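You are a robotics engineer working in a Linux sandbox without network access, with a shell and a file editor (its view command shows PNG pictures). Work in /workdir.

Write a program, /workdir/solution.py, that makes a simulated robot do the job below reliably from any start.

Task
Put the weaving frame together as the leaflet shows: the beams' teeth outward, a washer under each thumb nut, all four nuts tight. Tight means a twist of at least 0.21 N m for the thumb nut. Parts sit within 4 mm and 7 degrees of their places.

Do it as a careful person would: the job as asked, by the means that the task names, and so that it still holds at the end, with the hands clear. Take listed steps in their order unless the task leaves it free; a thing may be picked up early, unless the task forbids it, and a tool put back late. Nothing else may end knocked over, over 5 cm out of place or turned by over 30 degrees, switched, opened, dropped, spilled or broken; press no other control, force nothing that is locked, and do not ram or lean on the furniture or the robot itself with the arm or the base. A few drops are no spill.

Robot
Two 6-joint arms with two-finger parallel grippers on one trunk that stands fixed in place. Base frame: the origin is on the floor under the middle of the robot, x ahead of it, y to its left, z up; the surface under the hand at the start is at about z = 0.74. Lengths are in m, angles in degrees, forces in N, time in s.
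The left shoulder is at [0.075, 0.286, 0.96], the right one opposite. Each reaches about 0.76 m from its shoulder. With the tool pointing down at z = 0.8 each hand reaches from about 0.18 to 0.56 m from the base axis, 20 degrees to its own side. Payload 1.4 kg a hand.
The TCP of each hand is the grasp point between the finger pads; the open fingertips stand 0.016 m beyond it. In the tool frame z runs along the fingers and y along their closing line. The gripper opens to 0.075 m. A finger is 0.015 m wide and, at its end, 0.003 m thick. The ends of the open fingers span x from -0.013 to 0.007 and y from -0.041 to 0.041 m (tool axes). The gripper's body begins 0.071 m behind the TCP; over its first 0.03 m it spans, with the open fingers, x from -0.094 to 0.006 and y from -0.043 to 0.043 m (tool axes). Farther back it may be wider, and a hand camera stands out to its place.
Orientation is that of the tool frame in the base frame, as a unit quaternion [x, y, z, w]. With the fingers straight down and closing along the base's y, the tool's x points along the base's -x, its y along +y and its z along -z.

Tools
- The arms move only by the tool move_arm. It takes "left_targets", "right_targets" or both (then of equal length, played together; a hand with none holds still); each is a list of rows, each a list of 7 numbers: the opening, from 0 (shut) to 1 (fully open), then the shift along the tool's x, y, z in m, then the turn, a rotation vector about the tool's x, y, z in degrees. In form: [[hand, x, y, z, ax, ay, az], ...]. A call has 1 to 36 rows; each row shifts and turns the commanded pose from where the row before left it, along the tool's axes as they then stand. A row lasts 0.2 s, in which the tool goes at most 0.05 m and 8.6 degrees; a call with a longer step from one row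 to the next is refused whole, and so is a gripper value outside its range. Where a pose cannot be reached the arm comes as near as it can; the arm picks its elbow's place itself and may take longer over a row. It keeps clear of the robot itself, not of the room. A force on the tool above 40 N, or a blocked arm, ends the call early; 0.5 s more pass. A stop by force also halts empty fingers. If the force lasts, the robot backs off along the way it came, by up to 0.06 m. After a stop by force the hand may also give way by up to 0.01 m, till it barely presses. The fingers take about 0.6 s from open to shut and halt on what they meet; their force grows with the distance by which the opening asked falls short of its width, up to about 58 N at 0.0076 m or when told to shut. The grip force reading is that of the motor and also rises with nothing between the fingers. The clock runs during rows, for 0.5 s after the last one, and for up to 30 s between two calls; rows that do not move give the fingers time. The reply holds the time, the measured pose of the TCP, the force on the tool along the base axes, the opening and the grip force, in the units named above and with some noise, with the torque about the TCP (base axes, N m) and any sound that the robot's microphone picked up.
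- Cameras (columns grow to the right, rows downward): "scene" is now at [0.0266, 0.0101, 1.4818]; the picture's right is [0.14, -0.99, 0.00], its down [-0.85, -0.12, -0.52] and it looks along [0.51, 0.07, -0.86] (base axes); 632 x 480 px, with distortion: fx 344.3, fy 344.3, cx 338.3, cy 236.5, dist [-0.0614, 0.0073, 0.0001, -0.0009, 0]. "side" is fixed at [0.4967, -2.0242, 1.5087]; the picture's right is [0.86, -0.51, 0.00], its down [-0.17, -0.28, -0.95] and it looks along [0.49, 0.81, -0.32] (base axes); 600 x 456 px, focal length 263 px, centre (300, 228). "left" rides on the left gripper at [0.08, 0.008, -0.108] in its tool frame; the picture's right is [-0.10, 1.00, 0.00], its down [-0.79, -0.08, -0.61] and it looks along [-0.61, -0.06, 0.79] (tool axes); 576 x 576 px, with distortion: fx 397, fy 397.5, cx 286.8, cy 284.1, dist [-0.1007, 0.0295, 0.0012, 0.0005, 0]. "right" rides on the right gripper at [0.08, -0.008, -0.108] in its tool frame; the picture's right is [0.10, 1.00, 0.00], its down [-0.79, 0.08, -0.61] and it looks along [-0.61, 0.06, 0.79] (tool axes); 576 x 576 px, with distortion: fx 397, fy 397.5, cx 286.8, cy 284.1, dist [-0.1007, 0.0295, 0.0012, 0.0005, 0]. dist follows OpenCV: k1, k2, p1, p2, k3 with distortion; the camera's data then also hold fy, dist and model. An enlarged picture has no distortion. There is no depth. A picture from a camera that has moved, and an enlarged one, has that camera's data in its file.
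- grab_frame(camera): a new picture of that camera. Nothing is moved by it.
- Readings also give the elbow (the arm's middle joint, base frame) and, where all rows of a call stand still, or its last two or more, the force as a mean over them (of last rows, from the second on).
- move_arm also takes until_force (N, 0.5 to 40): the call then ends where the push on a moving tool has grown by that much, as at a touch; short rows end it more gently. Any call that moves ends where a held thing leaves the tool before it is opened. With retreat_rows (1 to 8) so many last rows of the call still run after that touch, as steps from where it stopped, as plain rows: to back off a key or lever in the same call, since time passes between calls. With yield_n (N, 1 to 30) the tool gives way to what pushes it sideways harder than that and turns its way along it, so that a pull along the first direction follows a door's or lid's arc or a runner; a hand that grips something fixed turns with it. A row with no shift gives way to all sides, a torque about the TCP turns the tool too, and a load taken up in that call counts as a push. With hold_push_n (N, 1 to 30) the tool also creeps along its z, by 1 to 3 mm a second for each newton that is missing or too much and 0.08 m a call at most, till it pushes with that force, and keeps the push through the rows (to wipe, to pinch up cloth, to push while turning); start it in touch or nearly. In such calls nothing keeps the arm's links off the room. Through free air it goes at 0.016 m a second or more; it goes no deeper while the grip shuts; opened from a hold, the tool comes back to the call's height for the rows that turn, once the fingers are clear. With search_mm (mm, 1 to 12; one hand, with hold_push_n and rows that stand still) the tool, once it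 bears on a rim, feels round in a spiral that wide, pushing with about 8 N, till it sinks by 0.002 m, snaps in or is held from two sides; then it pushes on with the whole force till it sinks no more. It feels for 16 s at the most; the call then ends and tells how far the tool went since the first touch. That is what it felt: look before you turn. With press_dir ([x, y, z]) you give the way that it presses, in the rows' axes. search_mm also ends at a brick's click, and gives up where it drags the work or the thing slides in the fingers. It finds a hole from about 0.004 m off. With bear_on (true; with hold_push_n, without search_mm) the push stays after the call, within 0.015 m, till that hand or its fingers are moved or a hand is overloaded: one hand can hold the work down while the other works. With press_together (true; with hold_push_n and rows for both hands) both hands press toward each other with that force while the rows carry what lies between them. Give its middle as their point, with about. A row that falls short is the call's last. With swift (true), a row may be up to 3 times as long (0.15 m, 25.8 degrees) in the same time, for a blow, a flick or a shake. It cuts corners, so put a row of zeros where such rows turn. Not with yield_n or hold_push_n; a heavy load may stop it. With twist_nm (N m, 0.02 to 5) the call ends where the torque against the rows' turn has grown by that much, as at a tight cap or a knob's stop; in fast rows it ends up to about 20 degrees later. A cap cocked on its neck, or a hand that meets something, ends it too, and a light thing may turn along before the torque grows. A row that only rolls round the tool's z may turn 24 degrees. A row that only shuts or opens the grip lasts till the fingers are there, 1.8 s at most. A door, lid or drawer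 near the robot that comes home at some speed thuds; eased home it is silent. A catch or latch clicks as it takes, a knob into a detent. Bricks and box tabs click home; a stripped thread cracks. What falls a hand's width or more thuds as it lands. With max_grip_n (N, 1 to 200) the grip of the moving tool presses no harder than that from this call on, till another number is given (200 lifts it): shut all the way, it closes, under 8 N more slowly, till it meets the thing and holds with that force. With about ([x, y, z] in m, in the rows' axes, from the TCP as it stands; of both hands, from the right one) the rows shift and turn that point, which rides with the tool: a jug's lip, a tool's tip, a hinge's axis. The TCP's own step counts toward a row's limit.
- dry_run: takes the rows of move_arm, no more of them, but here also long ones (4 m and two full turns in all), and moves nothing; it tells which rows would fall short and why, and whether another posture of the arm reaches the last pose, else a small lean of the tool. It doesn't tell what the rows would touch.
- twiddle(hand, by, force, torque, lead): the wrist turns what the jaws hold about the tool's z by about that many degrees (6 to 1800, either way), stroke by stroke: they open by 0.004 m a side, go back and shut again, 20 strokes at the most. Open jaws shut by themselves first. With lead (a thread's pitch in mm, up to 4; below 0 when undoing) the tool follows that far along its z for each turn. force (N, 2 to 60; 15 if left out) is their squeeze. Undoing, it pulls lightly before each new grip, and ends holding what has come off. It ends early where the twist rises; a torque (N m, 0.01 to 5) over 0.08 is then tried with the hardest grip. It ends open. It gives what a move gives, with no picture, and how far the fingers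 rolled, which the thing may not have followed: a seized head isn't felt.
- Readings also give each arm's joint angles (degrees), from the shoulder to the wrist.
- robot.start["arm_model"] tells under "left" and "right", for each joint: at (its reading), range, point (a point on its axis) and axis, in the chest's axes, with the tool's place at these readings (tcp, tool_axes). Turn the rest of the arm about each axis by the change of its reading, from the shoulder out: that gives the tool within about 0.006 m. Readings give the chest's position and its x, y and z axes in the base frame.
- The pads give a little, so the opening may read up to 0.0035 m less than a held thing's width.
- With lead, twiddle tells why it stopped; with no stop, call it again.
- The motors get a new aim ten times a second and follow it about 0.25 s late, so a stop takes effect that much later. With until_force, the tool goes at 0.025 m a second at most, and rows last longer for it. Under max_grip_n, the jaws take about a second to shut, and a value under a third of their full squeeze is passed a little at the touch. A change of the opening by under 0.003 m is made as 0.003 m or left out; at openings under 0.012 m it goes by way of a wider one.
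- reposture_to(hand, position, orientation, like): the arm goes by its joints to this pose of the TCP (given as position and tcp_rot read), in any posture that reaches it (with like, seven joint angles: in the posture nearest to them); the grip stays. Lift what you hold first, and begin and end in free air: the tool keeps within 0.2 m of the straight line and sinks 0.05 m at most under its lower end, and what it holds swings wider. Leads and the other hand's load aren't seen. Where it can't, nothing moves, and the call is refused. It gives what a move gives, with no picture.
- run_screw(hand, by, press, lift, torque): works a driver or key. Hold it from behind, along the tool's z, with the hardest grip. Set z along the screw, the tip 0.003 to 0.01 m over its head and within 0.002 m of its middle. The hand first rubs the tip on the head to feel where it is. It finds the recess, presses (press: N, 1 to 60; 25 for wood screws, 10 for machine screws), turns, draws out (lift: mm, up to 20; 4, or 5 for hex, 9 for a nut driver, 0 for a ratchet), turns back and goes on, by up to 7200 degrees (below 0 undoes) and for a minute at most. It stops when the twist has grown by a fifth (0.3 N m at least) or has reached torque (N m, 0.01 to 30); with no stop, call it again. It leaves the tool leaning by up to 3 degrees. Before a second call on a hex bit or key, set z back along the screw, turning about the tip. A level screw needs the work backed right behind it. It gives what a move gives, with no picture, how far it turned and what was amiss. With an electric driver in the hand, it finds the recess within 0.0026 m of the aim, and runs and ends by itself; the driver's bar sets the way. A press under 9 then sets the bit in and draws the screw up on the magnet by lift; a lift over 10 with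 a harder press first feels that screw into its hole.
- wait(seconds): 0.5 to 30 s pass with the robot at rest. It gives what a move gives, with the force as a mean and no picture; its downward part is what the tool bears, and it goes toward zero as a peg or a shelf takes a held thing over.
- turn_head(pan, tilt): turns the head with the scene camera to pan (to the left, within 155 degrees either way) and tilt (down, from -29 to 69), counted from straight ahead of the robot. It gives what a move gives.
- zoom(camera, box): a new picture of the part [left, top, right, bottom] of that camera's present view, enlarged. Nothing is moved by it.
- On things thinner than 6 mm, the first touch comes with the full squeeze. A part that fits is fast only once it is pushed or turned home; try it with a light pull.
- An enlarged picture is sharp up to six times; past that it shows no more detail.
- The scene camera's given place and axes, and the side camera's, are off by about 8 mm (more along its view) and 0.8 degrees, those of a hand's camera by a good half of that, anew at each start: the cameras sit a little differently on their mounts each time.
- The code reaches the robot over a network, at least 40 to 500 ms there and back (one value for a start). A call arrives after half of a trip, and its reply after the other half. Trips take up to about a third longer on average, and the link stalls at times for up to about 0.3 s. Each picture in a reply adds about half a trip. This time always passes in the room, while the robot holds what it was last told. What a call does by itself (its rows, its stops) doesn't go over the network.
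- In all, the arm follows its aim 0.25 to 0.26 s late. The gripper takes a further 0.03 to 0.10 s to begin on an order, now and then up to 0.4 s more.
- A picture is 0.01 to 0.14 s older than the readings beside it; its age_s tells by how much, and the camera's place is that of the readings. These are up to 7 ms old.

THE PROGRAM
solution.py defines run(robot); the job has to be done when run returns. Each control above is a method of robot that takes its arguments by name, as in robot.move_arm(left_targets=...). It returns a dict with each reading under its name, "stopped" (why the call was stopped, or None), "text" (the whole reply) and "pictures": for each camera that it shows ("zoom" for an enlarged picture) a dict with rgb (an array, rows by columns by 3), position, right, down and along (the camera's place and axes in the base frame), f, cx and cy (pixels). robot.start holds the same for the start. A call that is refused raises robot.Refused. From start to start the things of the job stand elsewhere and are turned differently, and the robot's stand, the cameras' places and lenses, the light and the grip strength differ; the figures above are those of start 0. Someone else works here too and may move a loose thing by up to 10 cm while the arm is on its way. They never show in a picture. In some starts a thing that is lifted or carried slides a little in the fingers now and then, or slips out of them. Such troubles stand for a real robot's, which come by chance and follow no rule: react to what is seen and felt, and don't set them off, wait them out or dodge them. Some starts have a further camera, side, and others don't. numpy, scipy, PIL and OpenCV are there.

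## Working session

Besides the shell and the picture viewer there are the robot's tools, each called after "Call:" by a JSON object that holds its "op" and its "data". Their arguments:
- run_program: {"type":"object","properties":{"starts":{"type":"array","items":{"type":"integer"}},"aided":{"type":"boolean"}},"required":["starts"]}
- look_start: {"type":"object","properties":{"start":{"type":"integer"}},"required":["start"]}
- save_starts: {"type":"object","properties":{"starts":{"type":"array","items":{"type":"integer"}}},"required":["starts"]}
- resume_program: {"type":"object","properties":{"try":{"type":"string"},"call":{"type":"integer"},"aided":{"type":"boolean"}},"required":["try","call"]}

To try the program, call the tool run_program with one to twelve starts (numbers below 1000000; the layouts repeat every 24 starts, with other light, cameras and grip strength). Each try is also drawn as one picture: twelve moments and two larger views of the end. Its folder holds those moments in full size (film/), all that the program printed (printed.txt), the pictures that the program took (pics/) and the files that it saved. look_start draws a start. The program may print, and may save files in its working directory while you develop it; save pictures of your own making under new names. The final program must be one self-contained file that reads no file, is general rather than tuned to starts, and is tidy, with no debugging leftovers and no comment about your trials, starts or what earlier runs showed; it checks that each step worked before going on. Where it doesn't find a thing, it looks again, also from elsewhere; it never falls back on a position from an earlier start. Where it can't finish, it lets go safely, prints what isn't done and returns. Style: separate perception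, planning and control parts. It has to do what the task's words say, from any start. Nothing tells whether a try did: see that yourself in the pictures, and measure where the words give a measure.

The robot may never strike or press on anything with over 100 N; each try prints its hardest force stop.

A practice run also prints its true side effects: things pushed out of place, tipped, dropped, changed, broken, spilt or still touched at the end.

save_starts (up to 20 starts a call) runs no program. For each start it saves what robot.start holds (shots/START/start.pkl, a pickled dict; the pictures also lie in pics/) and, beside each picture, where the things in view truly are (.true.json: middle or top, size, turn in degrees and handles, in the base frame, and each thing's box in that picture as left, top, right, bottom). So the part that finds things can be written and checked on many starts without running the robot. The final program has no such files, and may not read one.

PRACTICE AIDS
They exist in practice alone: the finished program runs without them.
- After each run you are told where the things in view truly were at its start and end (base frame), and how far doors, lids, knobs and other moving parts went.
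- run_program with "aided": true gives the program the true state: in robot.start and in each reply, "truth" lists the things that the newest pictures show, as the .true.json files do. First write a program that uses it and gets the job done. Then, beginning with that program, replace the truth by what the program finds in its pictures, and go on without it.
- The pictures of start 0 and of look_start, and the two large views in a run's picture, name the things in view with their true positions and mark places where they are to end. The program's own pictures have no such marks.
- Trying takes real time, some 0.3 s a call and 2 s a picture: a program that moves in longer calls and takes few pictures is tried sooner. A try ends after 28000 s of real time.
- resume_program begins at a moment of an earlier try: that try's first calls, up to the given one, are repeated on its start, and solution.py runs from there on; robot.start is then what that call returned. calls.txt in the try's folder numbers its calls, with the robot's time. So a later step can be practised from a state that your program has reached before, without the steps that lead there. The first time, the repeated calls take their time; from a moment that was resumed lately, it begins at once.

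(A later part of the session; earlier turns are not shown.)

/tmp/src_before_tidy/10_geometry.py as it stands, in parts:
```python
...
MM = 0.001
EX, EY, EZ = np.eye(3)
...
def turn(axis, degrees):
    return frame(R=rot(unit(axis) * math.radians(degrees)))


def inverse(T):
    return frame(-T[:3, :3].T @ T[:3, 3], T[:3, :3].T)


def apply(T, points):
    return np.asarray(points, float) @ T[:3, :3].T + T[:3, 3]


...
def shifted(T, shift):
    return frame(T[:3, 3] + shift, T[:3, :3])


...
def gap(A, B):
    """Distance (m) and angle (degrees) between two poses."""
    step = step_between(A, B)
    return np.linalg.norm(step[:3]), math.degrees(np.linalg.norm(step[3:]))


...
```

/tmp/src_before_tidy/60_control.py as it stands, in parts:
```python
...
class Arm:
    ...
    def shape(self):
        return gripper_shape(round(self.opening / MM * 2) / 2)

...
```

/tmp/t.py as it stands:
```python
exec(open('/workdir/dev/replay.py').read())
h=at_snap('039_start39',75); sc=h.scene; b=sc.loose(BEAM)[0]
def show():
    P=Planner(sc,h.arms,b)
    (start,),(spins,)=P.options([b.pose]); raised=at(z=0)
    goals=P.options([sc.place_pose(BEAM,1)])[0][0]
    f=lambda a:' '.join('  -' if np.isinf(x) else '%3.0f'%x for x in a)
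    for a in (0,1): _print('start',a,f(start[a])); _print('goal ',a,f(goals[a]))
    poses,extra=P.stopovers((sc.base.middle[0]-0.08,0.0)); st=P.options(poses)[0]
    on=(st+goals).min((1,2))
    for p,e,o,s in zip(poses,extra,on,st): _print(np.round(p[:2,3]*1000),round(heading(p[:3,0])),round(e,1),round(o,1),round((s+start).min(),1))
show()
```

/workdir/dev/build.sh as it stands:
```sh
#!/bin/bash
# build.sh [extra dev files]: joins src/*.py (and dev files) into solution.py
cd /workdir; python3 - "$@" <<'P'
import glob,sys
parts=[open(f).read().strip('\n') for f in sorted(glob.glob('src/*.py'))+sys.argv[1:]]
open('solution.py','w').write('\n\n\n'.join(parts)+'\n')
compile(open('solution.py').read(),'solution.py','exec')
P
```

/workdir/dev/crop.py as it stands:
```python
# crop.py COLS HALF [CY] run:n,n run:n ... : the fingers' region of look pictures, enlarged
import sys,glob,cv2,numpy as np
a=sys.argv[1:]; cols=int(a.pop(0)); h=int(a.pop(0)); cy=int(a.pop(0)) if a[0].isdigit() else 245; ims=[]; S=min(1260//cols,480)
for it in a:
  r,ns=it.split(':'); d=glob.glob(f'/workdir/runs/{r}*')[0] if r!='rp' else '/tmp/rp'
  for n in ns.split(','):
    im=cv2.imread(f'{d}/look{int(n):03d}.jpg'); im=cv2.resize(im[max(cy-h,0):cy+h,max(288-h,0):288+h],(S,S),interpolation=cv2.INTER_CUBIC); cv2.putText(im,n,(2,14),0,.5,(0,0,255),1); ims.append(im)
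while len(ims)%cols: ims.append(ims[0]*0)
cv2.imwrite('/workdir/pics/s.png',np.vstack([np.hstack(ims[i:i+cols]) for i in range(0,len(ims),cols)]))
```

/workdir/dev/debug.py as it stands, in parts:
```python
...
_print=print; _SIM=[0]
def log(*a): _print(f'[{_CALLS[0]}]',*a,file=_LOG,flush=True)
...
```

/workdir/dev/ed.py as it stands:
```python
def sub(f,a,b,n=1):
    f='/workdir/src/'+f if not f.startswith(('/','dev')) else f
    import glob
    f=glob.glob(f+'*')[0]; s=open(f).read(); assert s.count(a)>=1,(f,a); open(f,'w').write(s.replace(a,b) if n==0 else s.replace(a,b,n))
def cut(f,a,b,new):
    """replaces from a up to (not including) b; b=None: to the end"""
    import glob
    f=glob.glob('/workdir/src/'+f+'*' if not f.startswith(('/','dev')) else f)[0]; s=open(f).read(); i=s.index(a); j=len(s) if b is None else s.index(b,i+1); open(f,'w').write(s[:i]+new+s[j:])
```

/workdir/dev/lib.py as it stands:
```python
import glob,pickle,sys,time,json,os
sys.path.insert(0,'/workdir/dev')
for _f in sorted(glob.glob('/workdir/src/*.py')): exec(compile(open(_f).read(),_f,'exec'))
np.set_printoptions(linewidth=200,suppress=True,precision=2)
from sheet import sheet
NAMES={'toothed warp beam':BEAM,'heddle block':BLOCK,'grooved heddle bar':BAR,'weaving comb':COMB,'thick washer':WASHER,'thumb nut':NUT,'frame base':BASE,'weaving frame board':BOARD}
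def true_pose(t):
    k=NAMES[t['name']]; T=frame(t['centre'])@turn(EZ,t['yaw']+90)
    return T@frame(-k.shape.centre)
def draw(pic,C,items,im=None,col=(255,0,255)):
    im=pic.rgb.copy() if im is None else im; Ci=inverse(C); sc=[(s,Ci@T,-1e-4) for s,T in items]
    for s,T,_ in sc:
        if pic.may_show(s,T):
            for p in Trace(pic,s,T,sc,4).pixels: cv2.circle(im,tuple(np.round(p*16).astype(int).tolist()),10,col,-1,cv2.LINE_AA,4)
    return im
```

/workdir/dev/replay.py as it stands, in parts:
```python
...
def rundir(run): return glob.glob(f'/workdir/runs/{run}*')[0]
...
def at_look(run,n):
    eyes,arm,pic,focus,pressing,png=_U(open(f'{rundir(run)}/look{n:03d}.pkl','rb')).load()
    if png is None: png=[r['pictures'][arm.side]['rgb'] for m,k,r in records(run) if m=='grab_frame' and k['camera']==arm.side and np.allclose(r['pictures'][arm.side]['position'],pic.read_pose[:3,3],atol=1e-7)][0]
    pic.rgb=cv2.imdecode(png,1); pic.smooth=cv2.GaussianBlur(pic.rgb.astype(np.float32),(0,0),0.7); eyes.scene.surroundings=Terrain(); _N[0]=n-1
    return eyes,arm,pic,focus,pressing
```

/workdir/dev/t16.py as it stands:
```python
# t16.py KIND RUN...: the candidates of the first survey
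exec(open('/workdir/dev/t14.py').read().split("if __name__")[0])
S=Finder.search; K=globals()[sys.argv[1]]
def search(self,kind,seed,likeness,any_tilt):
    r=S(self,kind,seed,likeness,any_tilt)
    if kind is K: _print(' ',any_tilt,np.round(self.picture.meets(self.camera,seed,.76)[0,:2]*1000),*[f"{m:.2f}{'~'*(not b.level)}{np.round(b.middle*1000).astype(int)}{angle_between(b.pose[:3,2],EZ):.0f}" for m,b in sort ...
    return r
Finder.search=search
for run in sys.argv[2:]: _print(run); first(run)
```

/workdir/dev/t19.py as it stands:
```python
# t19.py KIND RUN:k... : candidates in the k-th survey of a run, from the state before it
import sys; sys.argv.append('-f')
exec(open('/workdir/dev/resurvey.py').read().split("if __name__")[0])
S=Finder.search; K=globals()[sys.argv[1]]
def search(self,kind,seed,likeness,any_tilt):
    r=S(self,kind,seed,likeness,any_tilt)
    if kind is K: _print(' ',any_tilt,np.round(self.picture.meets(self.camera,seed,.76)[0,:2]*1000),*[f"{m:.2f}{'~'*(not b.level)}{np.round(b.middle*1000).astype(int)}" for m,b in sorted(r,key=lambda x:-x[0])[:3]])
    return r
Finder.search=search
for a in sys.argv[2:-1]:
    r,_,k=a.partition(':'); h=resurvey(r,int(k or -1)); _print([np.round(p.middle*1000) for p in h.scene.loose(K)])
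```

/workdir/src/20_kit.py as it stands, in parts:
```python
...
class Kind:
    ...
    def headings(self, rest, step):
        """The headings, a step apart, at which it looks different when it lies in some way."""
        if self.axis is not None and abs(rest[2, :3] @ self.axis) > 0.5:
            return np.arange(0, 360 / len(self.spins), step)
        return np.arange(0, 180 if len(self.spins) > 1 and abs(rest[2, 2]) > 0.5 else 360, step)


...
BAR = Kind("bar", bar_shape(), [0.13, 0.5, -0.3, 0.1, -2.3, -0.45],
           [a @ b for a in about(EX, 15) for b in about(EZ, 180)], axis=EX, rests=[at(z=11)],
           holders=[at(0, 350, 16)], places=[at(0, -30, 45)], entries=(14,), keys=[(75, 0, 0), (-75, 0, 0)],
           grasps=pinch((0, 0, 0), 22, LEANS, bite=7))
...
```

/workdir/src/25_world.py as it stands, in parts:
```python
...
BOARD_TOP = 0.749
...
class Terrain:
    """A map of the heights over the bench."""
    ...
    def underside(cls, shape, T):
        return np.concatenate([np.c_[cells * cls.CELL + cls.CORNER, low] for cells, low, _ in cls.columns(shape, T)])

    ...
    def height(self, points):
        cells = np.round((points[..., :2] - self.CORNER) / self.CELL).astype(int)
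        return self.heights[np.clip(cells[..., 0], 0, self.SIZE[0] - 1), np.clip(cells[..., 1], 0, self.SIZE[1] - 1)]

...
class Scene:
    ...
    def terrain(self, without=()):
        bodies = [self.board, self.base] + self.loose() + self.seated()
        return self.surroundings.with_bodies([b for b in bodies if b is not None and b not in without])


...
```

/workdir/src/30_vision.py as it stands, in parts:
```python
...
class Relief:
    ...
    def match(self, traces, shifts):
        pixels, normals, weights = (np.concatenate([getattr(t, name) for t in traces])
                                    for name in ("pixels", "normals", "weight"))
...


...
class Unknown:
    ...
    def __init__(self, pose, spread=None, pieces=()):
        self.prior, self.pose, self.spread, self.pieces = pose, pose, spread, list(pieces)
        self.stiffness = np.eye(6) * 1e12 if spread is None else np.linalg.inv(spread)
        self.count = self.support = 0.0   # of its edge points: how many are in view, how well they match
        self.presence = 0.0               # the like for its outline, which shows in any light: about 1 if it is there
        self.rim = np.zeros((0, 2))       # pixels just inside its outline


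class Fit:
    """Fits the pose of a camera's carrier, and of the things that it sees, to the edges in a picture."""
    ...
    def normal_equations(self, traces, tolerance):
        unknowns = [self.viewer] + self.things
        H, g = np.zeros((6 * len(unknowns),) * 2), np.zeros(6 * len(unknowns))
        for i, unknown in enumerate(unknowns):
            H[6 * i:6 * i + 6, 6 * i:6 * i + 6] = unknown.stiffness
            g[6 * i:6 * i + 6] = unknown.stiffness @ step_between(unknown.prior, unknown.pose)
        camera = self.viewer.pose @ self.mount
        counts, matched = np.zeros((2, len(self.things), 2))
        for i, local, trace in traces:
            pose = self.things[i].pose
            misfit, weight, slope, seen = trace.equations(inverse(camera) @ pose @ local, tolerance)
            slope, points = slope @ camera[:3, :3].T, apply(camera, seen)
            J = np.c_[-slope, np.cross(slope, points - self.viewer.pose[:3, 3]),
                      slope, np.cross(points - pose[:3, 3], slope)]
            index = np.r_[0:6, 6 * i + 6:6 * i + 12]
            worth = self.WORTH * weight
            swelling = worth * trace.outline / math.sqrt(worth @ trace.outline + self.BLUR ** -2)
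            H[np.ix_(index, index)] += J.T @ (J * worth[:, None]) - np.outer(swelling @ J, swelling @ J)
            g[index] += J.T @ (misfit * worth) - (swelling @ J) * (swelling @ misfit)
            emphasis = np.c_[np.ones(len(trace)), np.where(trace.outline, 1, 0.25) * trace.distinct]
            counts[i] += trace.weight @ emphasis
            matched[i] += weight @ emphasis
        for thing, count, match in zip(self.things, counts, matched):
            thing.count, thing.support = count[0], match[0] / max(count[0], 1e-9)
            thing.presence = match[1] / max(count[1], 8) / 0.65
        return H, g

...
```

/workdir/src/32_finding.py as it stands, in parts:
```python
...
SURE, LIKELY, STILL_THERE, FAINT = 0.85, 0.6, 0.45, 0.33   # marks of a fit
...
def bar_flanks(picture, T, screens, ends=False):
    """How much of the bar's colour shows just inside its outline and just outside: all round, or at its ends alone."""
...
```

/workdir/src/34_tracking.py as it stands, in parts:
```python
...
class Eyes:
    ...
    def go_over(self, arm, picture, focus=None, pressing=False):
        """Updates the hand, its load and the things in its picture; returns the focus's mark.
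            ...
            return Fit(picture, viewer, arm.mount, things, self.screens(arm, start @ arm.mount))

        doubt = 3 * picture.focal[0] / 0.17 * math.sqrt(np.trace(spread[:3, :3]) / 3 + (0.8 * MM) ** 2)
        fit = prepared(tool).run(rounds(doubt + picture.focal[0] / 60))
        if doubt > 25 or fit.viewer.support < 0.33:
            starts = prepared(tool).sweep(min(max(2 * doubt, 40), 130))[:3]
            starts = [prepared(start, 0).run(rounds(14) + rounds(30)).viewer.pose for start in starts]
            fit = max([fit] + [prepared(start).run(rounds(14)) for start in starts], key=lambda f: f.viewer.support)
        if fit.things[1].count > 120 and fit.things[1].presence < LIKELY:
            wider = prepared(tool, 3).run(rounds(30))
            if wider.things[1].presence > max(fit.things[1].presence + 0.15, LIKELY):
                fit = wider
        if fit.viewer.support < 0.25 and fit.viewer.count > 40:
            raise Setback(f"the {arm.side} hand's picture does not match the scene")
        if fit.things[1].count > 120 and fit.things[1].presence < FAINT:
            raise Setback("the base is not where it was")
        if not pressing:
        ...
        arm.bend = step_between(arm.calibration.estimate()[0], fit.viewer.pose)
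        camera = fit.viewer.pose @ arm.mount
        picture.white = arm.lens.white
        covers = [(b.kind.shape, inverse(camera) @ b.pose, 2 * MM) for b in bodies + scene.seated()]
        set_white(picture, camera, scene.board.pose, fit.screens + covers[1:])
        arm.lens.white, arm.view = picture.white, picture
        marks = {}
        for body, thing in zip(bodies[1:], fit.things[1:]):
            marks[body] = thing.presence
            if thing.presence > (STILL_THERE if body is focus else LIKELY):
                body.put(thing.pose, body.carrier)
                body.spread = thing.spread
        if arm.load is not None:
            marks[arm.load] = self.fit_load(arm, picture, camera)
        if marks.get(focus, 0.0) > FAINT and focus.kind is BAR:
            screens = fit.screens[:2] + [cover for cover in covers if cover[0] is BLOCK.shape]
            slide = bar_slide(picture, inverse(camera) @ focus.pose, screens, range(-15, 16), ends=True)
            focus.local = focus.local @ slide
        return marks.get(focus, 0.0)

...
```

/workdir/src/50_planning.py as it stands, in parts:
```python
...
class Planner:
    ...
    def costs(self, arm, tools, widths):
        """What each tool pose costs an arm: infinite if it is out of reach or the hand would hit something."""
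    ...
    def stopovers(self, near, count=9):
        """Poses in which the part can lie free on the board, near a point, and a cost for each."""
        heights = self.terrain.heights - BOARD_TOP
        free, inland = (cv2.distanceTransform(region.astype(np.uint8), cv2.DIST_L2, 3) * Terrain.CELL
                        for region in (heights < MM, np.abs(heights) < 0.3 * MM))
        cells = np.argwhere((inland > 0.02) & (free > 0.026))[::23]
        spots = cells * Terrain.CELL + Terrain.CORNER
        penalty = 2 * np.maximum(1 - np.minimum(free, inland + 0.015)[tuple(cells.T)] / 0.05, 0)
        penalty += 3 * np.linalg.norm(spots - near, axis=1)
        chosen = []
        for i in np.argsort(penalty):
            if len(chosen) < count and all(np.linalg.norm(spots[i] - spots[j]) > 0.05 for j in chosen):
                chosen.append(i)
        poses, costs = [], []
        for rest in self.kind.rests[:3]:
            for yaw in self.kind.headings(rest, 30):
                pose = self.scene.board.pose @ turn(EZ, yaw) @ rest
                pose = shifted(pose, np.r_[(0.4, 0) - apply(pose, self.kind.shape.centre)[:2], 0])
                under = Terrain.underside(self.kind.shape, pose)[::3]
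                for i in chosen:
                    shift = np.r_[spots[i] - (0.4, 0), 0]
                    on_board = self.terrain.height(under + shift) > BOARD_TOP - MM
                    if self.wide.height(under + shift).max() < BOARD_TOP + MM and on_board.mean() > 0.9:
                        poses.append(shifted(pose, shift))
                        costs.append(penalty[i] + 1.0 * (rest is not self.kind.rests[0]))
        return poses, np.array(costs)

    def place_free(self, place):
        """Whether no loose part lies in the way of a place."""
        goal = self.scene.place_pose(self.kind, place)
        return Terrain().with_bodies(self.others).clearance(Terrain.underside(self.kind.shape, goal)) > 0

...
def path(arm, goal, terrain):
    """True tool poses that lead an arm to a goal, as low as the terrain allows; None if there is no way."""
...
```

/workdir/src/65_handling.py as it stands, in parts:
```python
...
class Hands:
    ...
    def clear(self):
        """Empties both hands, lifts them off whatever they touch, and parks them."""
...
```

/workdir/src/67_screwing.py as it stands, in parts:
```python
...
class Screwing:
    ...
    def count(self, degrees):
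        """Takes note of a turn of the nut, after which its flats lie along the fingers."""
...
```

```bash
cd /workdir; export OMP_NUM_THREADS=1; python3 - <<'E'
import sys; sys.path.insert(0,'/workdir/dev')
from ed import *
cut('50','''        chosen = []
        for i in np.argsort(penalty):''','''    def place_free(''','''        poses, costs = [], []
        for rest in self.kind.rests[:3]:
            for yaw in self.kind.headings(rest, 30):
                pose = self.scene.board.pose @ turn(EZ, yaw) @ rest
                pose = shifted(pose, np.r_[(0.4, 0) - apply(pose, self.kind.shape.centre)[:2], 0])
                under = Terrain.underside(self.kind.shape, pose)[:, :2] - (0.4, 0)
                under = spots[:, None] + under[np.linspace(0, len(under) - 1, 150).astype(int)]
                on_board = (self.terrain.height(under) > BOARD_TOP - MM).mean(1) > 0.9
                left = np.flatnonzero(on_board & (self.wide.height(under).max(1) < BOARD_TOP + MM))
                for _ in range(count):
                    if len(left):
                        best = left[penalty[left].argmin()]
                        poses.append(shifted(pose, np.r_[spots[best] - (0.4, 0), 0]))
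                        costs.append(penalty[best] + 1.0 * (rest is not self.kind.rests[0]))
                        left = left[np.linalg.norm(spots[left] - spots[best], axis=1) > 0.05]
        return poses, np.array(costs)

''')
sub('34','''            marks[body] = thing.presence
            if thing.presence > (STILL_THERE if body is focus else LIKELY):
''','''            marks[body] = thing.presence
            if body is focus and body.kind is BAR:   # its rounded sides make poor edges against something dark
                filling = bar_flanks(picture, inverse(camera) @ thing.pose, fit.screens) @ (1, -1)
                marks[body] = max(thing.presence, 0.8 * filling)
            if marks[body] > (STILL_THERE if body is focus else LIKELY):
''')
E
dev/build.sh dev/debug.py; python3 /tmp/t.py | awk '$NF!="inf" && $(NF-1)!="inf"'; python3 dev/t19.py BAR 039_start42:0 039_start42:1 036_start18:1 | grep -v "0\.[0-4][0-9]~\?\[.*0\.[0-4]"
```

```text
start 0   5   0   0   0   1   1   2   2   3   -   -   -   -   -   -   -   -   -
goal  0   -   -   -   -   -   -   -   -   -   -   0   0   0   1   1   2   2   3
start 1   -   -   -   -   -   -   -   -   -   -   -   -   -   -   -   -   -   -
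goal  1   -   -   -   -   -   -   -   -   -   -   -   -   -   -   -   -   -   -
[304. 246.] 60 1.5 1.5 2.5
[287. 193.] 90 0.9 0.0 0.3
[290. 262.] 90 0.9 0.0 0.0
[412. 291.] 90 1.1 0.0 0.0
[545. 150.] 90 1.4 2.6 1.0
[304. 215.] -120 1.2 1.0 0.0
[297. 193.] -90 0.9 0.3 0.0
[300. 262.] -90 0.9 0.0 0.0
[421. 290.] -90 1.1 0.0 0.0
[555. 149.] -90 1.4 1.0 2.6
[549. 298.] -90 1.4 0.0 0.3Traceback (most recent call last):
  File "/workdir/dev/t19.py", line 11, in <module>
    r,_,k=a.partition(':'); h=resurvey(r,int(k or -1)); _print([np.round(p.middle*1000) for p in h.scene.loose(K)])
                              ~~~~~~~~^^^^^^^^^^^^^^^^
  File "<string>", line 15, in resurvey
IndexError: list index out of range
```

```bash
cd /workdir; export OMP_NUM_THREADS=1; python3 dev/t16.py BAR 039_start42 036_start18 036_start14 039_start38 038_start47 038_start71 | grep -v "^ .*\] 0\.[0-4]" | cut -c1-150; for s in 38 46 53; do W=170 dev/L 039_start$s "SETBACK|STOP|SOUND|FOUND|SLIDE"; done
```

```text
039_start42
  False [358. 513.] 0.81[368 519 751]1 0.80[368 519 751]1
  True [358. 513.] 0.80[368 519 750]18 0.78[368 519 750]17
036_start18
  False [349. 513.] 0.83[358 518 751]1 0.82[358 518 751]1
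  True [349. 513.] 0.82[358 518 751]27 0.74[358 518 750]17
036_start14
  False [475. 480.] 0.84[482 484 760]0 0.83[482 484 760]0
  True [475. 480.] 0.79[481 484 760]28 0.57[478 483 760]8
039_start38
  False [477. 468.] 0.87[484 470 760]0 0.85[484 470 760]0
038_start47
  False [481. 482.] 0.77[488 485 760]0 0.77[488 485 760]0
  True [481. 482.] 0.70~[485 483 761]9 0.68~[485 483 760]28 0.61[485 484 760]8
038_start71
  False [473. 488.] 0.77[480 490 760]1 0.76[480 490 760]1
  True [473. 488.] 0.75[480 490 760]27 0.75[480 490 760]28
== 039_start38
[93] STOP move_arm stopped in row 4 (left hand): the held thing left the tool; the commanded pose is now the measured one
[93] SETBACK Looking again: the left hand did not get there (stopped in row 4 (left hand): the held thing left the tool; the commanded pose is now the measured one). trav
[310] True FOUND AGAIN 0/0 False 1s
[318] STOP move_arm stopped in row 7 (right hand): the held thing left the tool; the commanded pose is now the measured one
[318] SETBACK Looking again: the right hand did not get there (stopped in row 7 (right hand): the held thing left the tool; the commanded pose is now the measured one). t
== 039_start46
[427] STOP move_arm stopped in row 5 (left hand): the torque grew by the amount asked; the commanded pose is now the measured one
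[695] True FOUND AGAIN 0/0 True 3s
[721] SETBACK Looking again: the base is not where it was. go_over<look<take<carry<fill<work sim 1486 real 5506
[744] SETBACK Looking again: the base is not where it was. go_over<look<take<carry<fill<work sim 1522 real 5543
== 039_start53
[695] True FOUND AGAIN 0/0 True 9s
[702] SETBACK Looking again: the comb is not in the fingers as it was. check_load<take<carry<fill<work sim 1237 real 4139
[720] True FOUND AGAIN 3/0 True 4s
```

```bash
cd /workdir; export OMP_NUM_THREADS=1; W=150 dev/L 039_start46 "." | awk -F'[][]' '($2>=712 && $2<=770)' | cut -c1-130;  W=130 dev/L 039_start53 "." | awk -F'[][]' '($2>=690 && $2<=730)'; W=330 dev/L 039_start38 "MOVE|SURV" | awk -F'[][]' '($2>=75 && $2<=110) || ($2>=305 && $2<=340)' | sed -E 's/(comb|bar|block~?) \[[-0-9 ]*\];//g'
```

```text
[715] l202 0.54/689 b0.6/201 t 1.4/0.1 m 0.65 d 0.2/0.2
[717] l203 0.52/654 b0.4/196 t 0.1/0.1 m 0.68 d 0.1/0.0
[719] l204 0.47/597 b0.2/192 t 0.0/0.0 m None d 0.0/0.0
[721] l205 0.46/597 b0.2/190 t 0.0/0.0 m None d 0.0/0.0
[721] SETBACK Looking again: the base is not where it was. go_over<look<take<carry<fill<work sim 1486 real 5506
[735] SURVEY 11s base [457.6 208.4] comb [379 -3 786] seated 13
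[735] MOVE left comb from [379.1 -2.9 786.] cost 0.4 lean 12 w 0.051000000000000004 to 0 t=5526
[738] l206 0.59/691 b0.8/127 t 1.0/0.1 m 0.67 d 0.3/0.3
[740] l207 0.60/704 b0.8/129 t 0.7/0.1 m 0.69 d 0.2/0.1
[742] l208 0.53/641 b0.4/140 t 0.0/0.0 m None d 0.0/0.0
[744] l209 0.53/642 b0.4/141 t 0.0/0.0 m None d 0.0/0.0
[744] SETBACK Looking again: the base is not where it was. go_over<look<take<carry<fill<work sim 1522 real 5543
[757] SURVEY 10s base [457.6 208.4] comb [379 -3 786] seated 13
[757] MOVE left comb from [379.1 -2.9 786.] cost 1.5 lean 24 w 0.051000000000000004 to 0 t=5561
[760] l210 0.61/622 b0.9/66 t 1.2/0.1 m 0.71 d 0.4/0.4
[762] l211 0.60/663 b0.9/88 t 0.1/0.0 m 0.75 d 0.1/0.2
[766] l212 0.53/712 b0.5/137 t 1.0/0.1 m 0.74 d 0.2/0.0
[769] l213 0.62/395 b0.2/111 t 0.3/0.1 m 0.78 d 0.7/0.8
[692] l207 0.52/1113 b0.8/874 t 0.3/0.0 m 0.67 d 0.9/0.4
[692] MOVE right comb from [564.7 -196.1 789.] cost 9.7 lean 20 w 0.0074 to (([391. , -18.5, 749.]), 149, 0) t=4096
[695] r208 0.53/470 b0.0/0 t 2.0/0.2 m 0.6 d 0.2/0.1
[695] True FOUND AGAIN 0/0 True 9s
[697] r209 0.54/491 b0.0/0 t 0.3/0.0 m 0.59 d 0.1/0.1
[699] r210 0.50/558 b0.0/0 t 0.5/0.0 m 0.52 d 0.2/0.2
[702] r211 0.62/322 b0.0/0 t 0.9/0.1 m 0.33 d 0.0/0.0
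[702] SETBACK Looking again: the comb is not in the fingers as it was. check_load<take<carry<fill<work sim 1237 real 4139
[718] SURVEY 10s base [473.2 166.5] comb [433 -203 789] seated 13
[718] MOVE right comb from [433.3 -203.4 788.6] cost 6.1 lean 0 w 0.051000000000000004 to (([347.5, -2. , 749.]), 59, 0) t=4180
[720] r212 0.50/521 b0.0/0 t 1.7/0.2 m 0.48 d 1.3/0.3
[720] True FOUND AGAIN 3/0 True 4s
[722] r213 0.49/524 b0.0/0 t 0.3/0.2 m 0.61 d 0.2/0.1
[725] r214 0.41/470 b0.0/0 t 0.6/0.0 m 0.59 d 0.3/0.1
[728] r215 0.52/275 b0.0/0 t 0.5/0.1 m 0.66 d 0.2/0.4
[730] r216 0.47/419 b0.6/258 t 1.0/0.1 m 0.61 d 0.2/0.2
[82] MOVE left beam from [292.7 212.9 757.] cost 0.0 lean 0 w 0.0357 to 1 t=264
[103] SURVEY 14s base [421.4 57.8] beam [293 213 757];     nut [275 -271 756]; nut [355 -111 756]; nut~ [276 -371 750]; nut [337 -251 756]; washer [446 -307 759]; washer [446 -252 759]; washer [446 -142 759]; washer [446 -197 759] seated 1
[103] MOVE left beam from [293.2 213.1 757.] cost 0.3 lean 10 w 0.0357 to 1 t=317
[308] MOVE right nut from [275.6 -370.7 750.7] cost 1.9 lean 8 w 0.029 to 2 t=942
[329] SURVEY 29s base [421. 57.7]     nut [306 -351 756] seated 9
[329] MOVE right nut from [305.8 -351.1 756.] cost 2.5 lean 28 w 0.029 to 2 t=998
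```

```bash
cd /workdir; python3 dev/crop.py 4 288 288 039_start46:203,204,208,212 039_start53:209,210,211,212
```

```text
(no output)
```

View /workdir/pics/s.png

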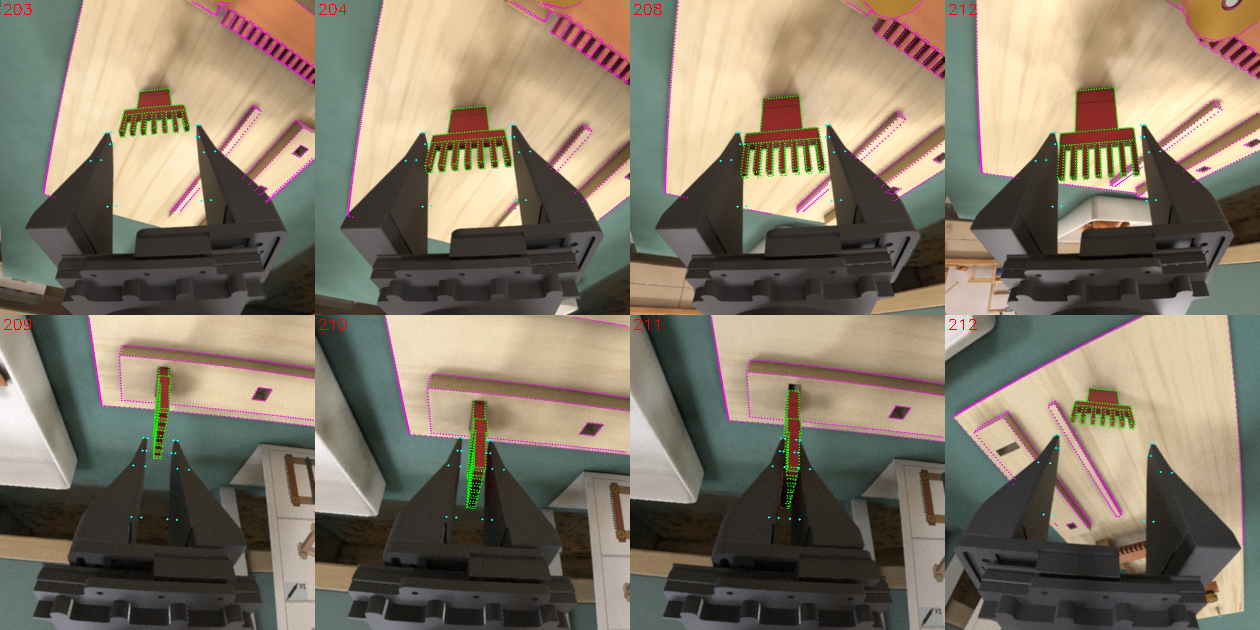

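```bash
cd /workdir; export OMP_NUM_THREADS=1; python3 - <<'E'
import sys; sys.path.insert(0,'/workdir/dev')
from ed import *
sub('30','''        self.presence = 0.0               # the like for its outline, which shows in any light: about 1 if it is there
''','''        self.outline = 0.0                # how many of them are on its outline, which shows in any light
        self.presence = 0.0               # how well those match: about 1 if it is there
''')
sub('30','''            thing.presence = match[1] / max(count[1], 8) / 0.65
''','''            thing.outline, thing.presence = count[1], match[1] / max(count[1], 8) / 0.65
''')
E
dev/build.sh dev/debug.py; cat > /tmp/t.py <<'E'
exec(open('/workdir/dev/replay.py').read())
import re
R=Fit.run; last=[]
def run_(s,sch):
    r=R(s,sch)
    if len(s.things)>1: last.append(r)
    return r
Fit.run=run_
out=[]
for run in sys.argv[1:]:
    for line in open(rundir(run)+'/log.txt'):
        m=re.match(r'\[\d+\] +[lr](\d+) \S+ b([\d.]+)/(\d+)',line)
        if m and int(m[3])>100 and float(m[2])<0.45:
            e,arm,pic,focus,pr=at_look(run,int(m[1]))[:5]; last.clear()
            try: e.go_over(arm,pic,focus,pr)
            except Setback: pass
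            t=last[0].things[1]; out.append(f'{run[9:]}:{m[1]} {t.presence:.2f} {t.count:.0f}/{t.outline:.0f}')
_print('; '.join(out))
E
python3 /tmp/t.py $(ls runs | grep -E "^03[5689]")
```

```text
73:61 0.41 147/94; 73:71 0.43 113/63; 75:190 0.42 484/193; 78:182 0.37 238/55; 83:62 0.44 128/80; 83:63 0.43 116/69; 83:178 0.38 243/124; 12:184 0.39 321/164; 12:185 0.34 352/211; 12:186 0.35 352/201; 16:34 0.43 200/111; 17:59 0.36 116/77; 21:226 0.42 144/86; 22:201 0.40 127/79; 22:203 0.33 143/59; 22:204 0.36 138/64; 22:206 0.34 111/60; 40:195 0.42 324/155; 40:199 0.41 214/86; 41:60 0.43 109/68; 65:60 0.42 119/76; 65:228 0.36 509/264; 65:229 0.45 551/294; 65:230 0.32 498/261; 68:118 0.45 171/99; 71:223 0.43 322/206; 71:224 0.41 371/231; 37:20 0.43 168/115; 37:22 0.43 169/116; 37:23 0.44 168/115; 38:169 0.40 248/133; 46:203 0.43 196/42; 46:204 0.24 189/51; 46:205 0.23 190/50; 46:208 0.25 142/60; 46:209 0.24 143/60; 46:213 0.24 111/37
```

```bash
cd /workdir; export OMP_NUM_THREADS=1; cat dev/movedbase.py; grep -h "base is not" runs/03*/log.txt | wc -l;  grep -l "base is not" runs/03*/log.txt
```

```text
# movedbase.py RUN:k ... : a survey with the base believed to be somewhere else
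exec(open('/workdir/dev/resurvey.py').read().split("FIXED='-f'")[0])
_ff=Finder.find_frame
def ff(s,p,n):
    w=_ff(s,p,n); notes.append('%.2f'%w.presence); return w
Finder.find_frame=ff
rng=np.random.default_rng(0)
for a in sys.argv[1:]:
    run,_,k=a.partition(':'); i=surveys(run)[int(k)]; rec=records(run); call=sum(isinstance(r[2],dict) for r in rec[1:i])
    snaps=sorted(glob.glob(rundir(run)+'/snap*.pkl'))
    for d in (0,.004,.012,.04,.1):
        h=at_snap(run,[int(s[-8:-4]) for s in snaps if int(s[-8:-4])<=call][-1]); h.eyes.robot._r.i=i-1; sc=h.scene
        true=sc.base.pose; b=rng.uniform(0,7); sc.base.local=shifted(true@turn(EZ,rng.normal()*d*150),[d*np.cos(b),d*np.sin(b),0]); n=len(sc.seated()); t=time.time(); notes.clear()
        try: _survey(h.eyes); r='%.1f/%.1f'%(gap(true,sc.base.pose)[0]*1000,gap(true,sc.base.pose)[1])
        except Setback as e: r=e
        _print(a,d,'seated',n,'->',len(sc.seated()),r,'%.0fs'%(time.time()-t),notes[:1],flush=True)
7
runs/030_start25/log.txt
runs/032_start26/log.txt
runs/032_start33/log.txt
runs/033_start51/log.txt
runs/039_start46/log.txt
```

```bash
cd /workdir; export OMP_NUM_THREADS=1; for r in 032_start26 032_start33 033_start51; do grep -B1 -A1 "base is not" runs/$r/log.txt | cut -c1-90; grep -m1 SURVEY runs/$r/log.txt | cut -c1-50; done; cat > /tmp/t.py <<'E'
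exec(open('/workdir/dev/replay.py').read())
import re
R=Fit.run; last=[]
def run_(s,sch):
    r=R(s,sch)
    if len(s.things)>1: last.append(r)
    return r
Fit.run=run_
rng=np.random.default_rng(0)
for run,ns in (('039_start46',(20,50,80,110,140,170,200)),('038_start65',(20,60,100,140,180,228))):
  for n in ns:
    out=[]
    for d in (0,.006,.015,.03,.06,.1):
        e,arm,pic,focus,pr=at_look(run,n)[:5]; last.clear(); b=rng.uniform(0,7); true=e.scene.base.pose
        e.scene.base.local=shifted(true,[d*np.cos(b),d*np.sin(b),0])
        try: e.go_over(arm,pic,focus,pr); ok='ok%.0f'%(gap(true,e.scene.base.pose)[0]*1000)
        except Setback as x: ok='S'
        t=max((l.things[1] for l in last),key=lambda t:t.presence); out.append(f'{t.presence:.2f}/{t.outline:.0f} {ok}')
    _print(n,' | '.join(out))
E
python3 /tmp/t.py
```

```text
[137] r53 0.57/750 b0.4/207 t 0.0/0.0 m None d 0.0/0.0
[137] SETBACK Looking again: the base is not where it was. go_over<look<withdraw<seat<carr
[150] SURVEY 8s base [428.4  14.3] comb [ 531 -344  789]; block [ 440 -389  772]; block [ 
[15] SURVEY 13s base [428.4  14.5] beam [417 214 7
[479] r168 0.28/935 b0.4/692 t 0.0/0.0 m None d 0.0/0.0 P [0. 0. 1.] 0.0
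[479] SETBACK Looking again: the base is not where it was. go_over<look<measure<run_down<r
[492] SURVEY 7s base [512.3  63.8] comb [ 616 -293  789]; block [ 451 -313  772]; block [ 
[13] SURVEY 11s base [514.8  66. ] beam [504 336 7
[340] l103 0.25/970 b0.2/729 t 0.0/0.0 m None d 0.0/0.0 P [-3.9  1.4 17.6] 0.6
[340] SETBACK Looking again: the base is not where it was. go_over<look<check_load<enter<s
[342] STOP move_arm stopped in row 17 (left hand): the force on the tool passed its limit 
[13] SURVEY 20s base [524.1 120.2] beam [515 320 7
20 0.99/103 ok0 | 0.60/100 ok6 | 0.17/119 S | 0.26/116 S | 0.12/162 S | 0.29/90 S
50 0.62/75 ok0 | 0.61/75 ok0 | 0.09/91 S | 0.04/46 ok30 | 0.10/83 S | 0.00/0 ok100
80 0.70/268 ok0 | 0.70/269 ok0 | 0.24/300 S | 0.24/213 S | 0.09/231 S | 0.21/489 S
110 0.61/326 ok0 | 0.43/341 ok6 | 0.33/306 S | 0.28/349 S | 0.28/251 S | 0.14/270 S
140 0.57/276 ok0 | 0.57/269 ok6 | 0.58/275 ok15 | 0.31/277 S | 0.27/125 S | 0.11/75 S
170 0.63/274 ok0 | 0.63/274 ok1 | 0.23/287 S | 0.08/360 S | 0.20/225 S | 0.04/241 S
200 0.49/108 ok0 | 0.48/107 S | 0.18/119 S | 0.13/52 S | 0.05/270 S | 0.00/0 ok100
20 0.89/128 ok0 | 0.90/129 ok1 | 0.90/130 ok1 | 0.26/138 S | 0.60/140 ok60 | 0.12/257 S
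60 0.42/76 ok0 | 0.32/73 ok6 | 0.22/78 ok15 | 0.16/66 ok30 | 0.24/44 ok60 | 0.12/38 ok100
100 0.97/66 ok0 | 0.00/31 ok6 | 0.25/149 S | 0.07/50 ok30 | 0.00/0 ok60 | 0.00/0 ok100
140 0.00/0 ok0 | 0.00/0 ok6 | 0.00/0 ok15 | 0.00/0 ok30 | 0.00/0 ok60 | 0.02/21 ok100
180 0.74/284 ok0 | 0.71/282 ok1 | 0.71/281 ok7 | 0.21/330 S | 0.06/285 S | 0.13/156 S
228 0.43/262 ok0 | 0.34/258 S | 0.15/274 S | 0.38/222 ok30 | 0.07/448 S | 0.00/0 ok100
```

```bash
cd /workdir; export OMP_NUM_THREADS=1; python3 - <<'E'
import sys; sys.path.insert(0,'/workdir/dev')
from ed import *
sub('34','fit.things[1].count > 120','fit.things[1].outline > 65',0)
E
dev/build.sh dev/debug.py; awk 'length>120' src/*.py; dev/all14 $(ls runs | grep ^039) | tr '\n' ';'; echo; dev/all15 $(ls runs | grep -E "^039|^038_start4|^035_start7[3579]|^034_start5[78]")
```

```text
9_36 14 14 5s;9_37 14 14 4s;9_38 14 14 6s;9_39 14 14 5s;9_42 14 14 17s;9_43 14 14 5s;9_45 14 14 5s;9_46 14 14 5s;9_53 14 14 5s;9_72 14 14 7s;9_76 14 14 5s;9_82 14 14 5s;
                     ~~~~~^^^^^^^^^^^^^^^^^^^^^^^^^^^^^^^^^^^^^^^^^
                     ~~~~~^^^^^^^^^^^^^^^^^^^^^^^^^^^^^^^^^^^^^^^^^
                    ~~~~~~~~~~~~^^^^^^^^^
                    ~~~~~~~~~~~~^^^^^^^^^
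           ^^^^^^^^^^^^^^^^^^^^^
           ^^^^^^^^^^^^^^^^^^^^^
    for run in runs: whole(run[2:3]+run[9:].rjust(3,'_'),load(run))
    for run in runs: whole(run[2:3]+run[9:].rjust(3,'_'),load(run))
    return self.robot.grab_frame(camera=camera)["pictures"][camera]
    return self.robot.grab_frame(camera=camera)["pictures"][camera]
    self.eyes.survey()
    self.eyes.survey()
    self.look_over()
    self.look_over()
    self.seek(kind)
    self.seek(kind)
    whole = Picture(self.picture("scene"))
    whole = Picture(self.picture("scene"))
    ~~~~~~~~~^^^^^^
    ~~~~~~~~~^^^^^^
    ~~~~~~~~~~~~~~^^
    ~~~~~~~~~~~~~~^^
    ~~~~~~~~~~~~~~~~^^
    ~~~~~~~~~~~~~~~~^^
  File "/workdir/dev/t15.py", line 18, in <module>
  File "/workdir/dev/t15.py", line 18, in <module>
  File "/workdir/src/34_tracking.py", line 69, in picture
  File "/workdir/src/34_tracking.py", line 69, in picture
  File "/workdir/src/34_tracking.py", line 91, in survey
  File "/workdir/src/34_tracking.py", line 91, in survey
  File "/workdir/src/70_job.py", line 33, in look_over
  File "/workdir/src/70_job.py", line 33, in look_over
  File "/workdir/src/70_job.py", line 43, in fill
  File "/workdir/src/70_job.py", line 43, in fill
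  File "/workdir/src/70_job.py", line 59, in seek
  File "/workdir/src/70_job.py", line 59, in seek
  File "<string>", line 24, in whole
  File "<string>", line 24, in whole
4_57 beL28>0(6) waR10>s(12) waR20>s(11) blL35>0(5) blR24>1(2) coR48>0(11)  16s
4_58 beL42>0(8) waR0>s(13) blR45>0(5) blR24>1(1) coR35>0(6)  14s
5_73 waR45>1(12) waR20>s(11) nuR0>s(6) blL35>0(3) blR43SLIDE[-9  0] blR20SLIDE[-2 -1] blR52>s(13) blL0>1(0) coR35>s(12) coL12>0(1)  18s
5_75 waR10>s(12) waR20>s(11) blR0>s(10) blL35>0(4) blR20SLIDE[-6 -2] blR45>s(12) blL12>1(0) coR28>s(11) coL12>0(1)  20s
5_77 waR10>s(10) blL35>0(3) blR35>1(3) coR20>s(10) coL0>0(0)  15s
5_79 waR10>s(10) nuR48>2(6) blR45>s(23) blR35>0(9) coR28>s(6) blR38>s(18) blR35>1(6) coR0>s(7) coL0>0(0)  22s
AttributeError: 'Fake' object has no attribute 'grab_frame'
AttributeError: 'Fake' object has no attribute 'grab_frame'
Traceback (most recent call last):
Traceback (most recent call last):
```

```bash
cd /workdir; export OMP_NUM_THREADS=1; rm dev/scenes/038_start4[01].pkl dev/scenes/038_start64.pkl; dev/all15 $(ls runs | grep -E "^039|^038_start4[47]|036_start1[67]") 2>&1 | tail -20
```

```text
6_16 beL42>0(6) waR0>s(12) blR35>s(5) blR45>0(5) blR12>s(15) blR35>1(7) coR42>0(7)  18s
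6_17 waR45>1(12) blR31>s(5) waR16>s(13) coR28>s(6) nuR35>s(17) blL35>0(3) blR35>1(4) coL12>0(1)  18s
8_44 beL42>0(6) waR0>s(12) blR31>s(5) blR45>0(5) blR12>1(0) coR42>0(6)  16s
8_47 waR10>s(12) waR20>s(11) coR28>s(7) nuR42>2(7) blR55>0(10) blR35>1(4) coR0>s(7) coL12>0(0)  18s
9_36 waL35>1(7) waR0>s(10) blR0>s(9) blL35>0(3) blL35>1(5) coR28>s(10) coL0>0(0)  18s
9_37 waR0>s(11) blR35>0(3) blR24>1(1) coR28>0(5)  13s
9_38 blR35>0(3) blR0>1(0) coR35>0(4)  13s
9_39 blR16>s(16) blR35>0(8) coR0>s(2) blR24>s(16) blR35>1(8) coL35>0(4)  22s
9_42 blR24>0(2) blR0>1(0) coR24>0(2)  16s
9_43 waL35>2(8) blL35>0(3) blL35>1(4) coR28>s(10) coL0>0(0)  13s
9_45 waR0>s(10) nuR35>2(9) blR35>0(5) blR24>1(2) coR42>0(7)  19s
9_46 blL24>0(1) blL45>1(5) coR24>s(9) coL0>0(0)  17s
9_53 blL35>0(3) blR35>1(3) coR20>s(10) coL0>0(0)  18s
9_72 waR0>s(12) blR30>s(4) blR45>0(6) blR24>1(1) coR48>0(9)  18s
9_76 waR0>s(11) blR35>0(4) blR41>s(10) blL0>1(0) coR42>0(7)  20s
9_82 beL48>0(8) waR0>s(13) blR45>0(5) blR24>1(1) coR42>0(6)  19s
```

```bash
cd /workdir; cat dev/mc.py; echo ----; cat dev/mc2.py; echo ----; cat dev/t7.py; echo ---; cat dev/fake.py
```

```text
# mc.py FROM TO: whole jobs in the kinematic fake on random layouts
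exec(open('/workdir/dev/t7.py').read().split("if __name__")[0])
POOL={k:[] for k in(BLOCK,NUT,BAR)}
for s in D:
    sc=scene_of(s)[0]
    for p in sc.loose():
        if p.kind in POOL and not(p.level and abs(p.pose[2,3]-BOARD_TOP-p.kind.rests[0][2,3])<.001): POOL[p.kind].append((inverse(sc.board.pose)@p.pose,p.level))
def random_scene(seed):
    g=np.random.default_rng(seed); sc=scene_of(g.choice(list(D)))[0]
    new=np.array([g.choice([.41,.46,.51,.51]),g.choice([.02,.07,.12,.17]),BOARD_TOP]); d=new-sc.board.pose[:3,3]
    for b in [sc.board,sc.base]+sc.parts: b.put(shifted(b.pose,d))
    h=sc.surroundings.heights; trunk=h>1.2; h=np.roll(np.where(trunk,BENCH_TOP,h),np.round(d[:2]/Terrain.CELL).astype(int),(0,1)); sc.surroundings=Terrain(np.where(trunk,1.3,h).astype(np.float32))
    sc.parts=[p for p in sc.parts if p.kind not in POOL]
    for k in (BAR,BLOCK,BLOCK,NUT,NUT,NUT,NUT):
        t=sc.terrain()
        for _ in range(500):
            if g.random()<{BAR:.08,BLOCK:.3,NUT:.05}[k]: T,level=POOL[k][g.integers(len(POOL[k]))]; T=sc.board.pose@T; pool=True
            else:
                x,y=(g.uniform(-90,90),g.uniform(378,418)) if k is BAR else (g.uniform(-145,150 if k is BLOCK else 70),g.uniform(-418,-158))
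                T,level,pool=sc.board.pose@at(x,y,0,g.uniform(0,360))@k.rests[0],True,False
            b=Body(k,T,level); u=Terrain.underside(k.shape,T)
            if t.clearance(u)>(-.005 if pool else -.0005) and all(np.linalg.norm(b.middle-p.middle)>(.055 if p.kind in POOL else .03) for p in sc.parts): break
        sc.parts.append(b)
    return sc
if __name__=='__main__':
  for seed in (range(int(sys.argv[1]),int(sys.argv[2])) if len(sys.argv)==3 else map(int,sys.argv[2:])):
    os.environ['ADV']='5' if seed%2 else ''
    sc=random_scene(seed); whole(f'{seed} {np.round(sc.board.pose[:2,3]*100).astype(int)}',sc)
----
exec(open('/workdir/dev/mc.py').read().split("if __name__=='__main__':\n  for seed")[0])
seed=int(sys.argv[1]); os.environ['ADV']='5' if seed%2 else ''
sc=random_scene(seed)
def pic(sc):
    h=sc.terrain().heights[150:520,300:1100]; return cv2.applyColorMap(np.clip((h[::-1,::-1]-.735)*3800,0,255).astype(np.uint8),cv2.COLORMAP_TURBO)
a=pic(sc)
for p in sc.loose(BLOCK): print(p.level,apply(inverse(sc.board.pose),p.middle)*1000,angle_between(p.pose[:3,2],EZ))
whole(f'{seed}',sc)
for p in sc.loose(BLOCK): print(p.level,apply(inverse(sc.board.pose),p.middle)*1000,angle_between(p.pose[:3,2],EZ))
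cv2.imwrite('/workdir/pics/s.png',np.vstack([a,pic(sc)]))
----
exec(open('/workdir/dev/fake.py').read())
out=[]
_c=Hands.carry
def _c2(self,m):
    p=m.part
    if isinstance(m,Slide): out.append(f"{p.kind.name[:2]}{m.arm.side[0].upper()}{angle_between((p.pose@m.hook)[:3,2],-EZ):.0f}SLIDE{np.round(m.shift[:2]*100).astype(int)}")
    else: out.append(f"{p.kind.name[:2]}{m.arm.side[0].upper()}{angle_between((p.pose@m.grasp)[:3,2],-EZ):.0f}>{'s' if m.place is None else m.place}({m.cost:.0f})")
    _c(self,m)
Hands.carry=_c2
_r=Screwing.run
def _r2(self): out.append(f'T{self.arm.side[0]}{self.plan.span}'); _r(self)
Screwing.run=_r2
def _fa(self,arm,part):
    d=self.scene.terrain([part]).grown(-.003).clearance(Terrain.underside(part.kind.shape,part.pose))
    if d>0: part.put(shifted(part.pose,-EZ*d))
    return True
Eyes.find_again=_fa
def whole(s,sc=None):
    h,r=faked(s,sc); j=Job(r); j.scene,j.arms,j.eyes,j.hands=h.scene,h.arms,h.eyes,h; out.clear(); t0=time.time()
    try:
        h.clear()
        while j.to_do():
            st=j.to_do()[0]
            j.fill(st) if isinstance(st,Kind) else Screwing(h,st).run()
        h.clear()
    except Setback as e: out.append(f'SETBACK {e}')
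    print(s,*out,f'sim {r.t:.0f}s cpu {time.time()-t0:.0f}s',*r.warn,flush=True)
if __name__=='__main__':
  for s in D:
    if not any(a.isdigit() for a in sys.argv) or str(s) in sys.argv: whole(s)
---
# a kinematic stand-in for the robot; looks change nothing. For checking plans, paths and program flow offline.
REPLAY=True
import os; os.makedirs('/tmp/fk',exist_ok=True); os.chdir('/tmp/fk')
exec(open('/workdir/dev/t5.py').read().split("if __name__")[0])
class Fake:
    class Refused(Exception): pass
    def __init__(s):
        s.start=pickle.load(open('/workdir/shots/0/start.pkl','rb')); s.T={x:frame(s.start[x+'_position'],Rotation.from_quat(s.start[x+'_tcp_rot']).as_matrix()) for x in('left','right')}
        s.open={'left':.075,'right':.075}; s.width=0; s.t=0; s.n=0; s.left=6*360; s.link={x:Linkage(s.start['arm_model'][x],np.array(s.start['chest position'],float)) for x in s.T}; s.warn=set()
    def reply(s,stopped=None):
        s.t+=.65; s.n+=1; r={'stopped':stopped,'time_s':s.t,'text':'','pictures':{}}
        for x in s.T: r.update({x+'_position':s.T[x][:3,3],x+'_tcp_rot':Rotation.from_matrix(s.T[x][:3,:3]).as_quat(),x+'_opening':s.open[x],x+'_contact_force':[0,0,0],x+'_wrist_torque':[0,0,min(max(-s.left*.02,.04),.8)]})
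        return r
    def move_arm(s,left_targets=None,right_targets=None,swift=False,twist_nm=None,**k):
        x='left' if left_targets else 'right'; rows=left_targets or right_targets; assert 0<len(rows)<=36
        for g,*r in rows:
            assert 0<=g<=1 and np.linalg.norm(r[:3])<=.05*(3 if swift else 1) and np.linalg.norm(r[3:])<=8.6*(3 if swift else 1),r
            s.T[x]=s.T[x]@frame(r[:3],rot(np.radians(r[3:]))); s.t+=.2; s.open[x]=max(g*.075,s.width-.002)
            if s.link[x].margin(s.link[x].angles(s.T[x])[None])[0]<-2: s.warn.add(f'limit@{s.n}')
            if s.width==.029 and g*.075<.027:
                s.left-=np.linalg.norm(r[3:])
                if twist_nm and s.left<-20: return s.reply('twist')
        return s.reply()
    def wait(s,seconds): s.t+=seconds; return s.reply()
def faked(s,sc=None):
    sc=sc or scene_of(s)[0]; r=Fake(); arms=[Arm(r,x) for x in('left','right')]; arms[0].partner,arms[1].partner=arms[::-1]
    for a in arms: a.calibration.values*=0
    if os.environ.get('ADV'):
        for a,v in zip(arms,pickle.load(open('/workdir/dev/adverse.pkl','rb')).values()): a.calibration.values=v.copy(); a.calibration.values[18]=-float(os.environ['ADV'])/1000
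    e=Eyes(r,sc); return Hands(sc,arms,e),r
def _look(self,arm,focus=None,pressing=False): self.robot.reply(); return 1.0
Eyes.look=_look
_take=Hands.take
def _take2(self,m): self.eyes.robot.width=m.width; return _take(self,m)
Hands.take=_take2
_si=Screwing.__init__
def _si2(self,h,n): h.eyes.robot.width=.029; h.eyes.robot.left=6*360; _si(self,h,n)
Screwing.__init__=_si2
```

```bash
cd /workdir; export OMP_NUM_THREADS=1 OPENBLAS_NUM_THREADS=1; (timeout 560 python3 dev/mc.py 300 326 > /tmp/m1 2>&1 & timeout 560 python3 dev/mc.py 326 352 > /tmp/m2 2>&1; wait); cat /tmp/m1 /tmp/m2 | wc -l; cat /tmp/m1 /tmp/m2 | grep -E "SETBACK|Error|limit" | sed -E 's/(be|wa|nu|ba)[LR][0-9]+>[0-9]\([0-9]\) //g; s/T[lr][0-9]+ //g; s/be[LR][0-9]+>s\([0-9]+\) //g; s/sim .*cpu//' | cut -c1-250
```

```text
52
300 [51 17] blL48SLIDE[-2  1] blR49SLIDE[3 3] blL43SLIDE[ 2 -2] waR28>s(11) blR24>s(10) blL24>0(3) blL48SLIDE[ 1 -2] SETBACK no block can be taken to its place  37s
304 [51 17] blR41>s(6) waR20>s(10) nuR0>s(6) blL45>0(6) blR48SLIDE[2 0] blR49SLIDE[1 2] blL49SLIDE[ 0 -2] blR52SLIDE[1 2] SETBACK no block can be taken to its place  49s
```

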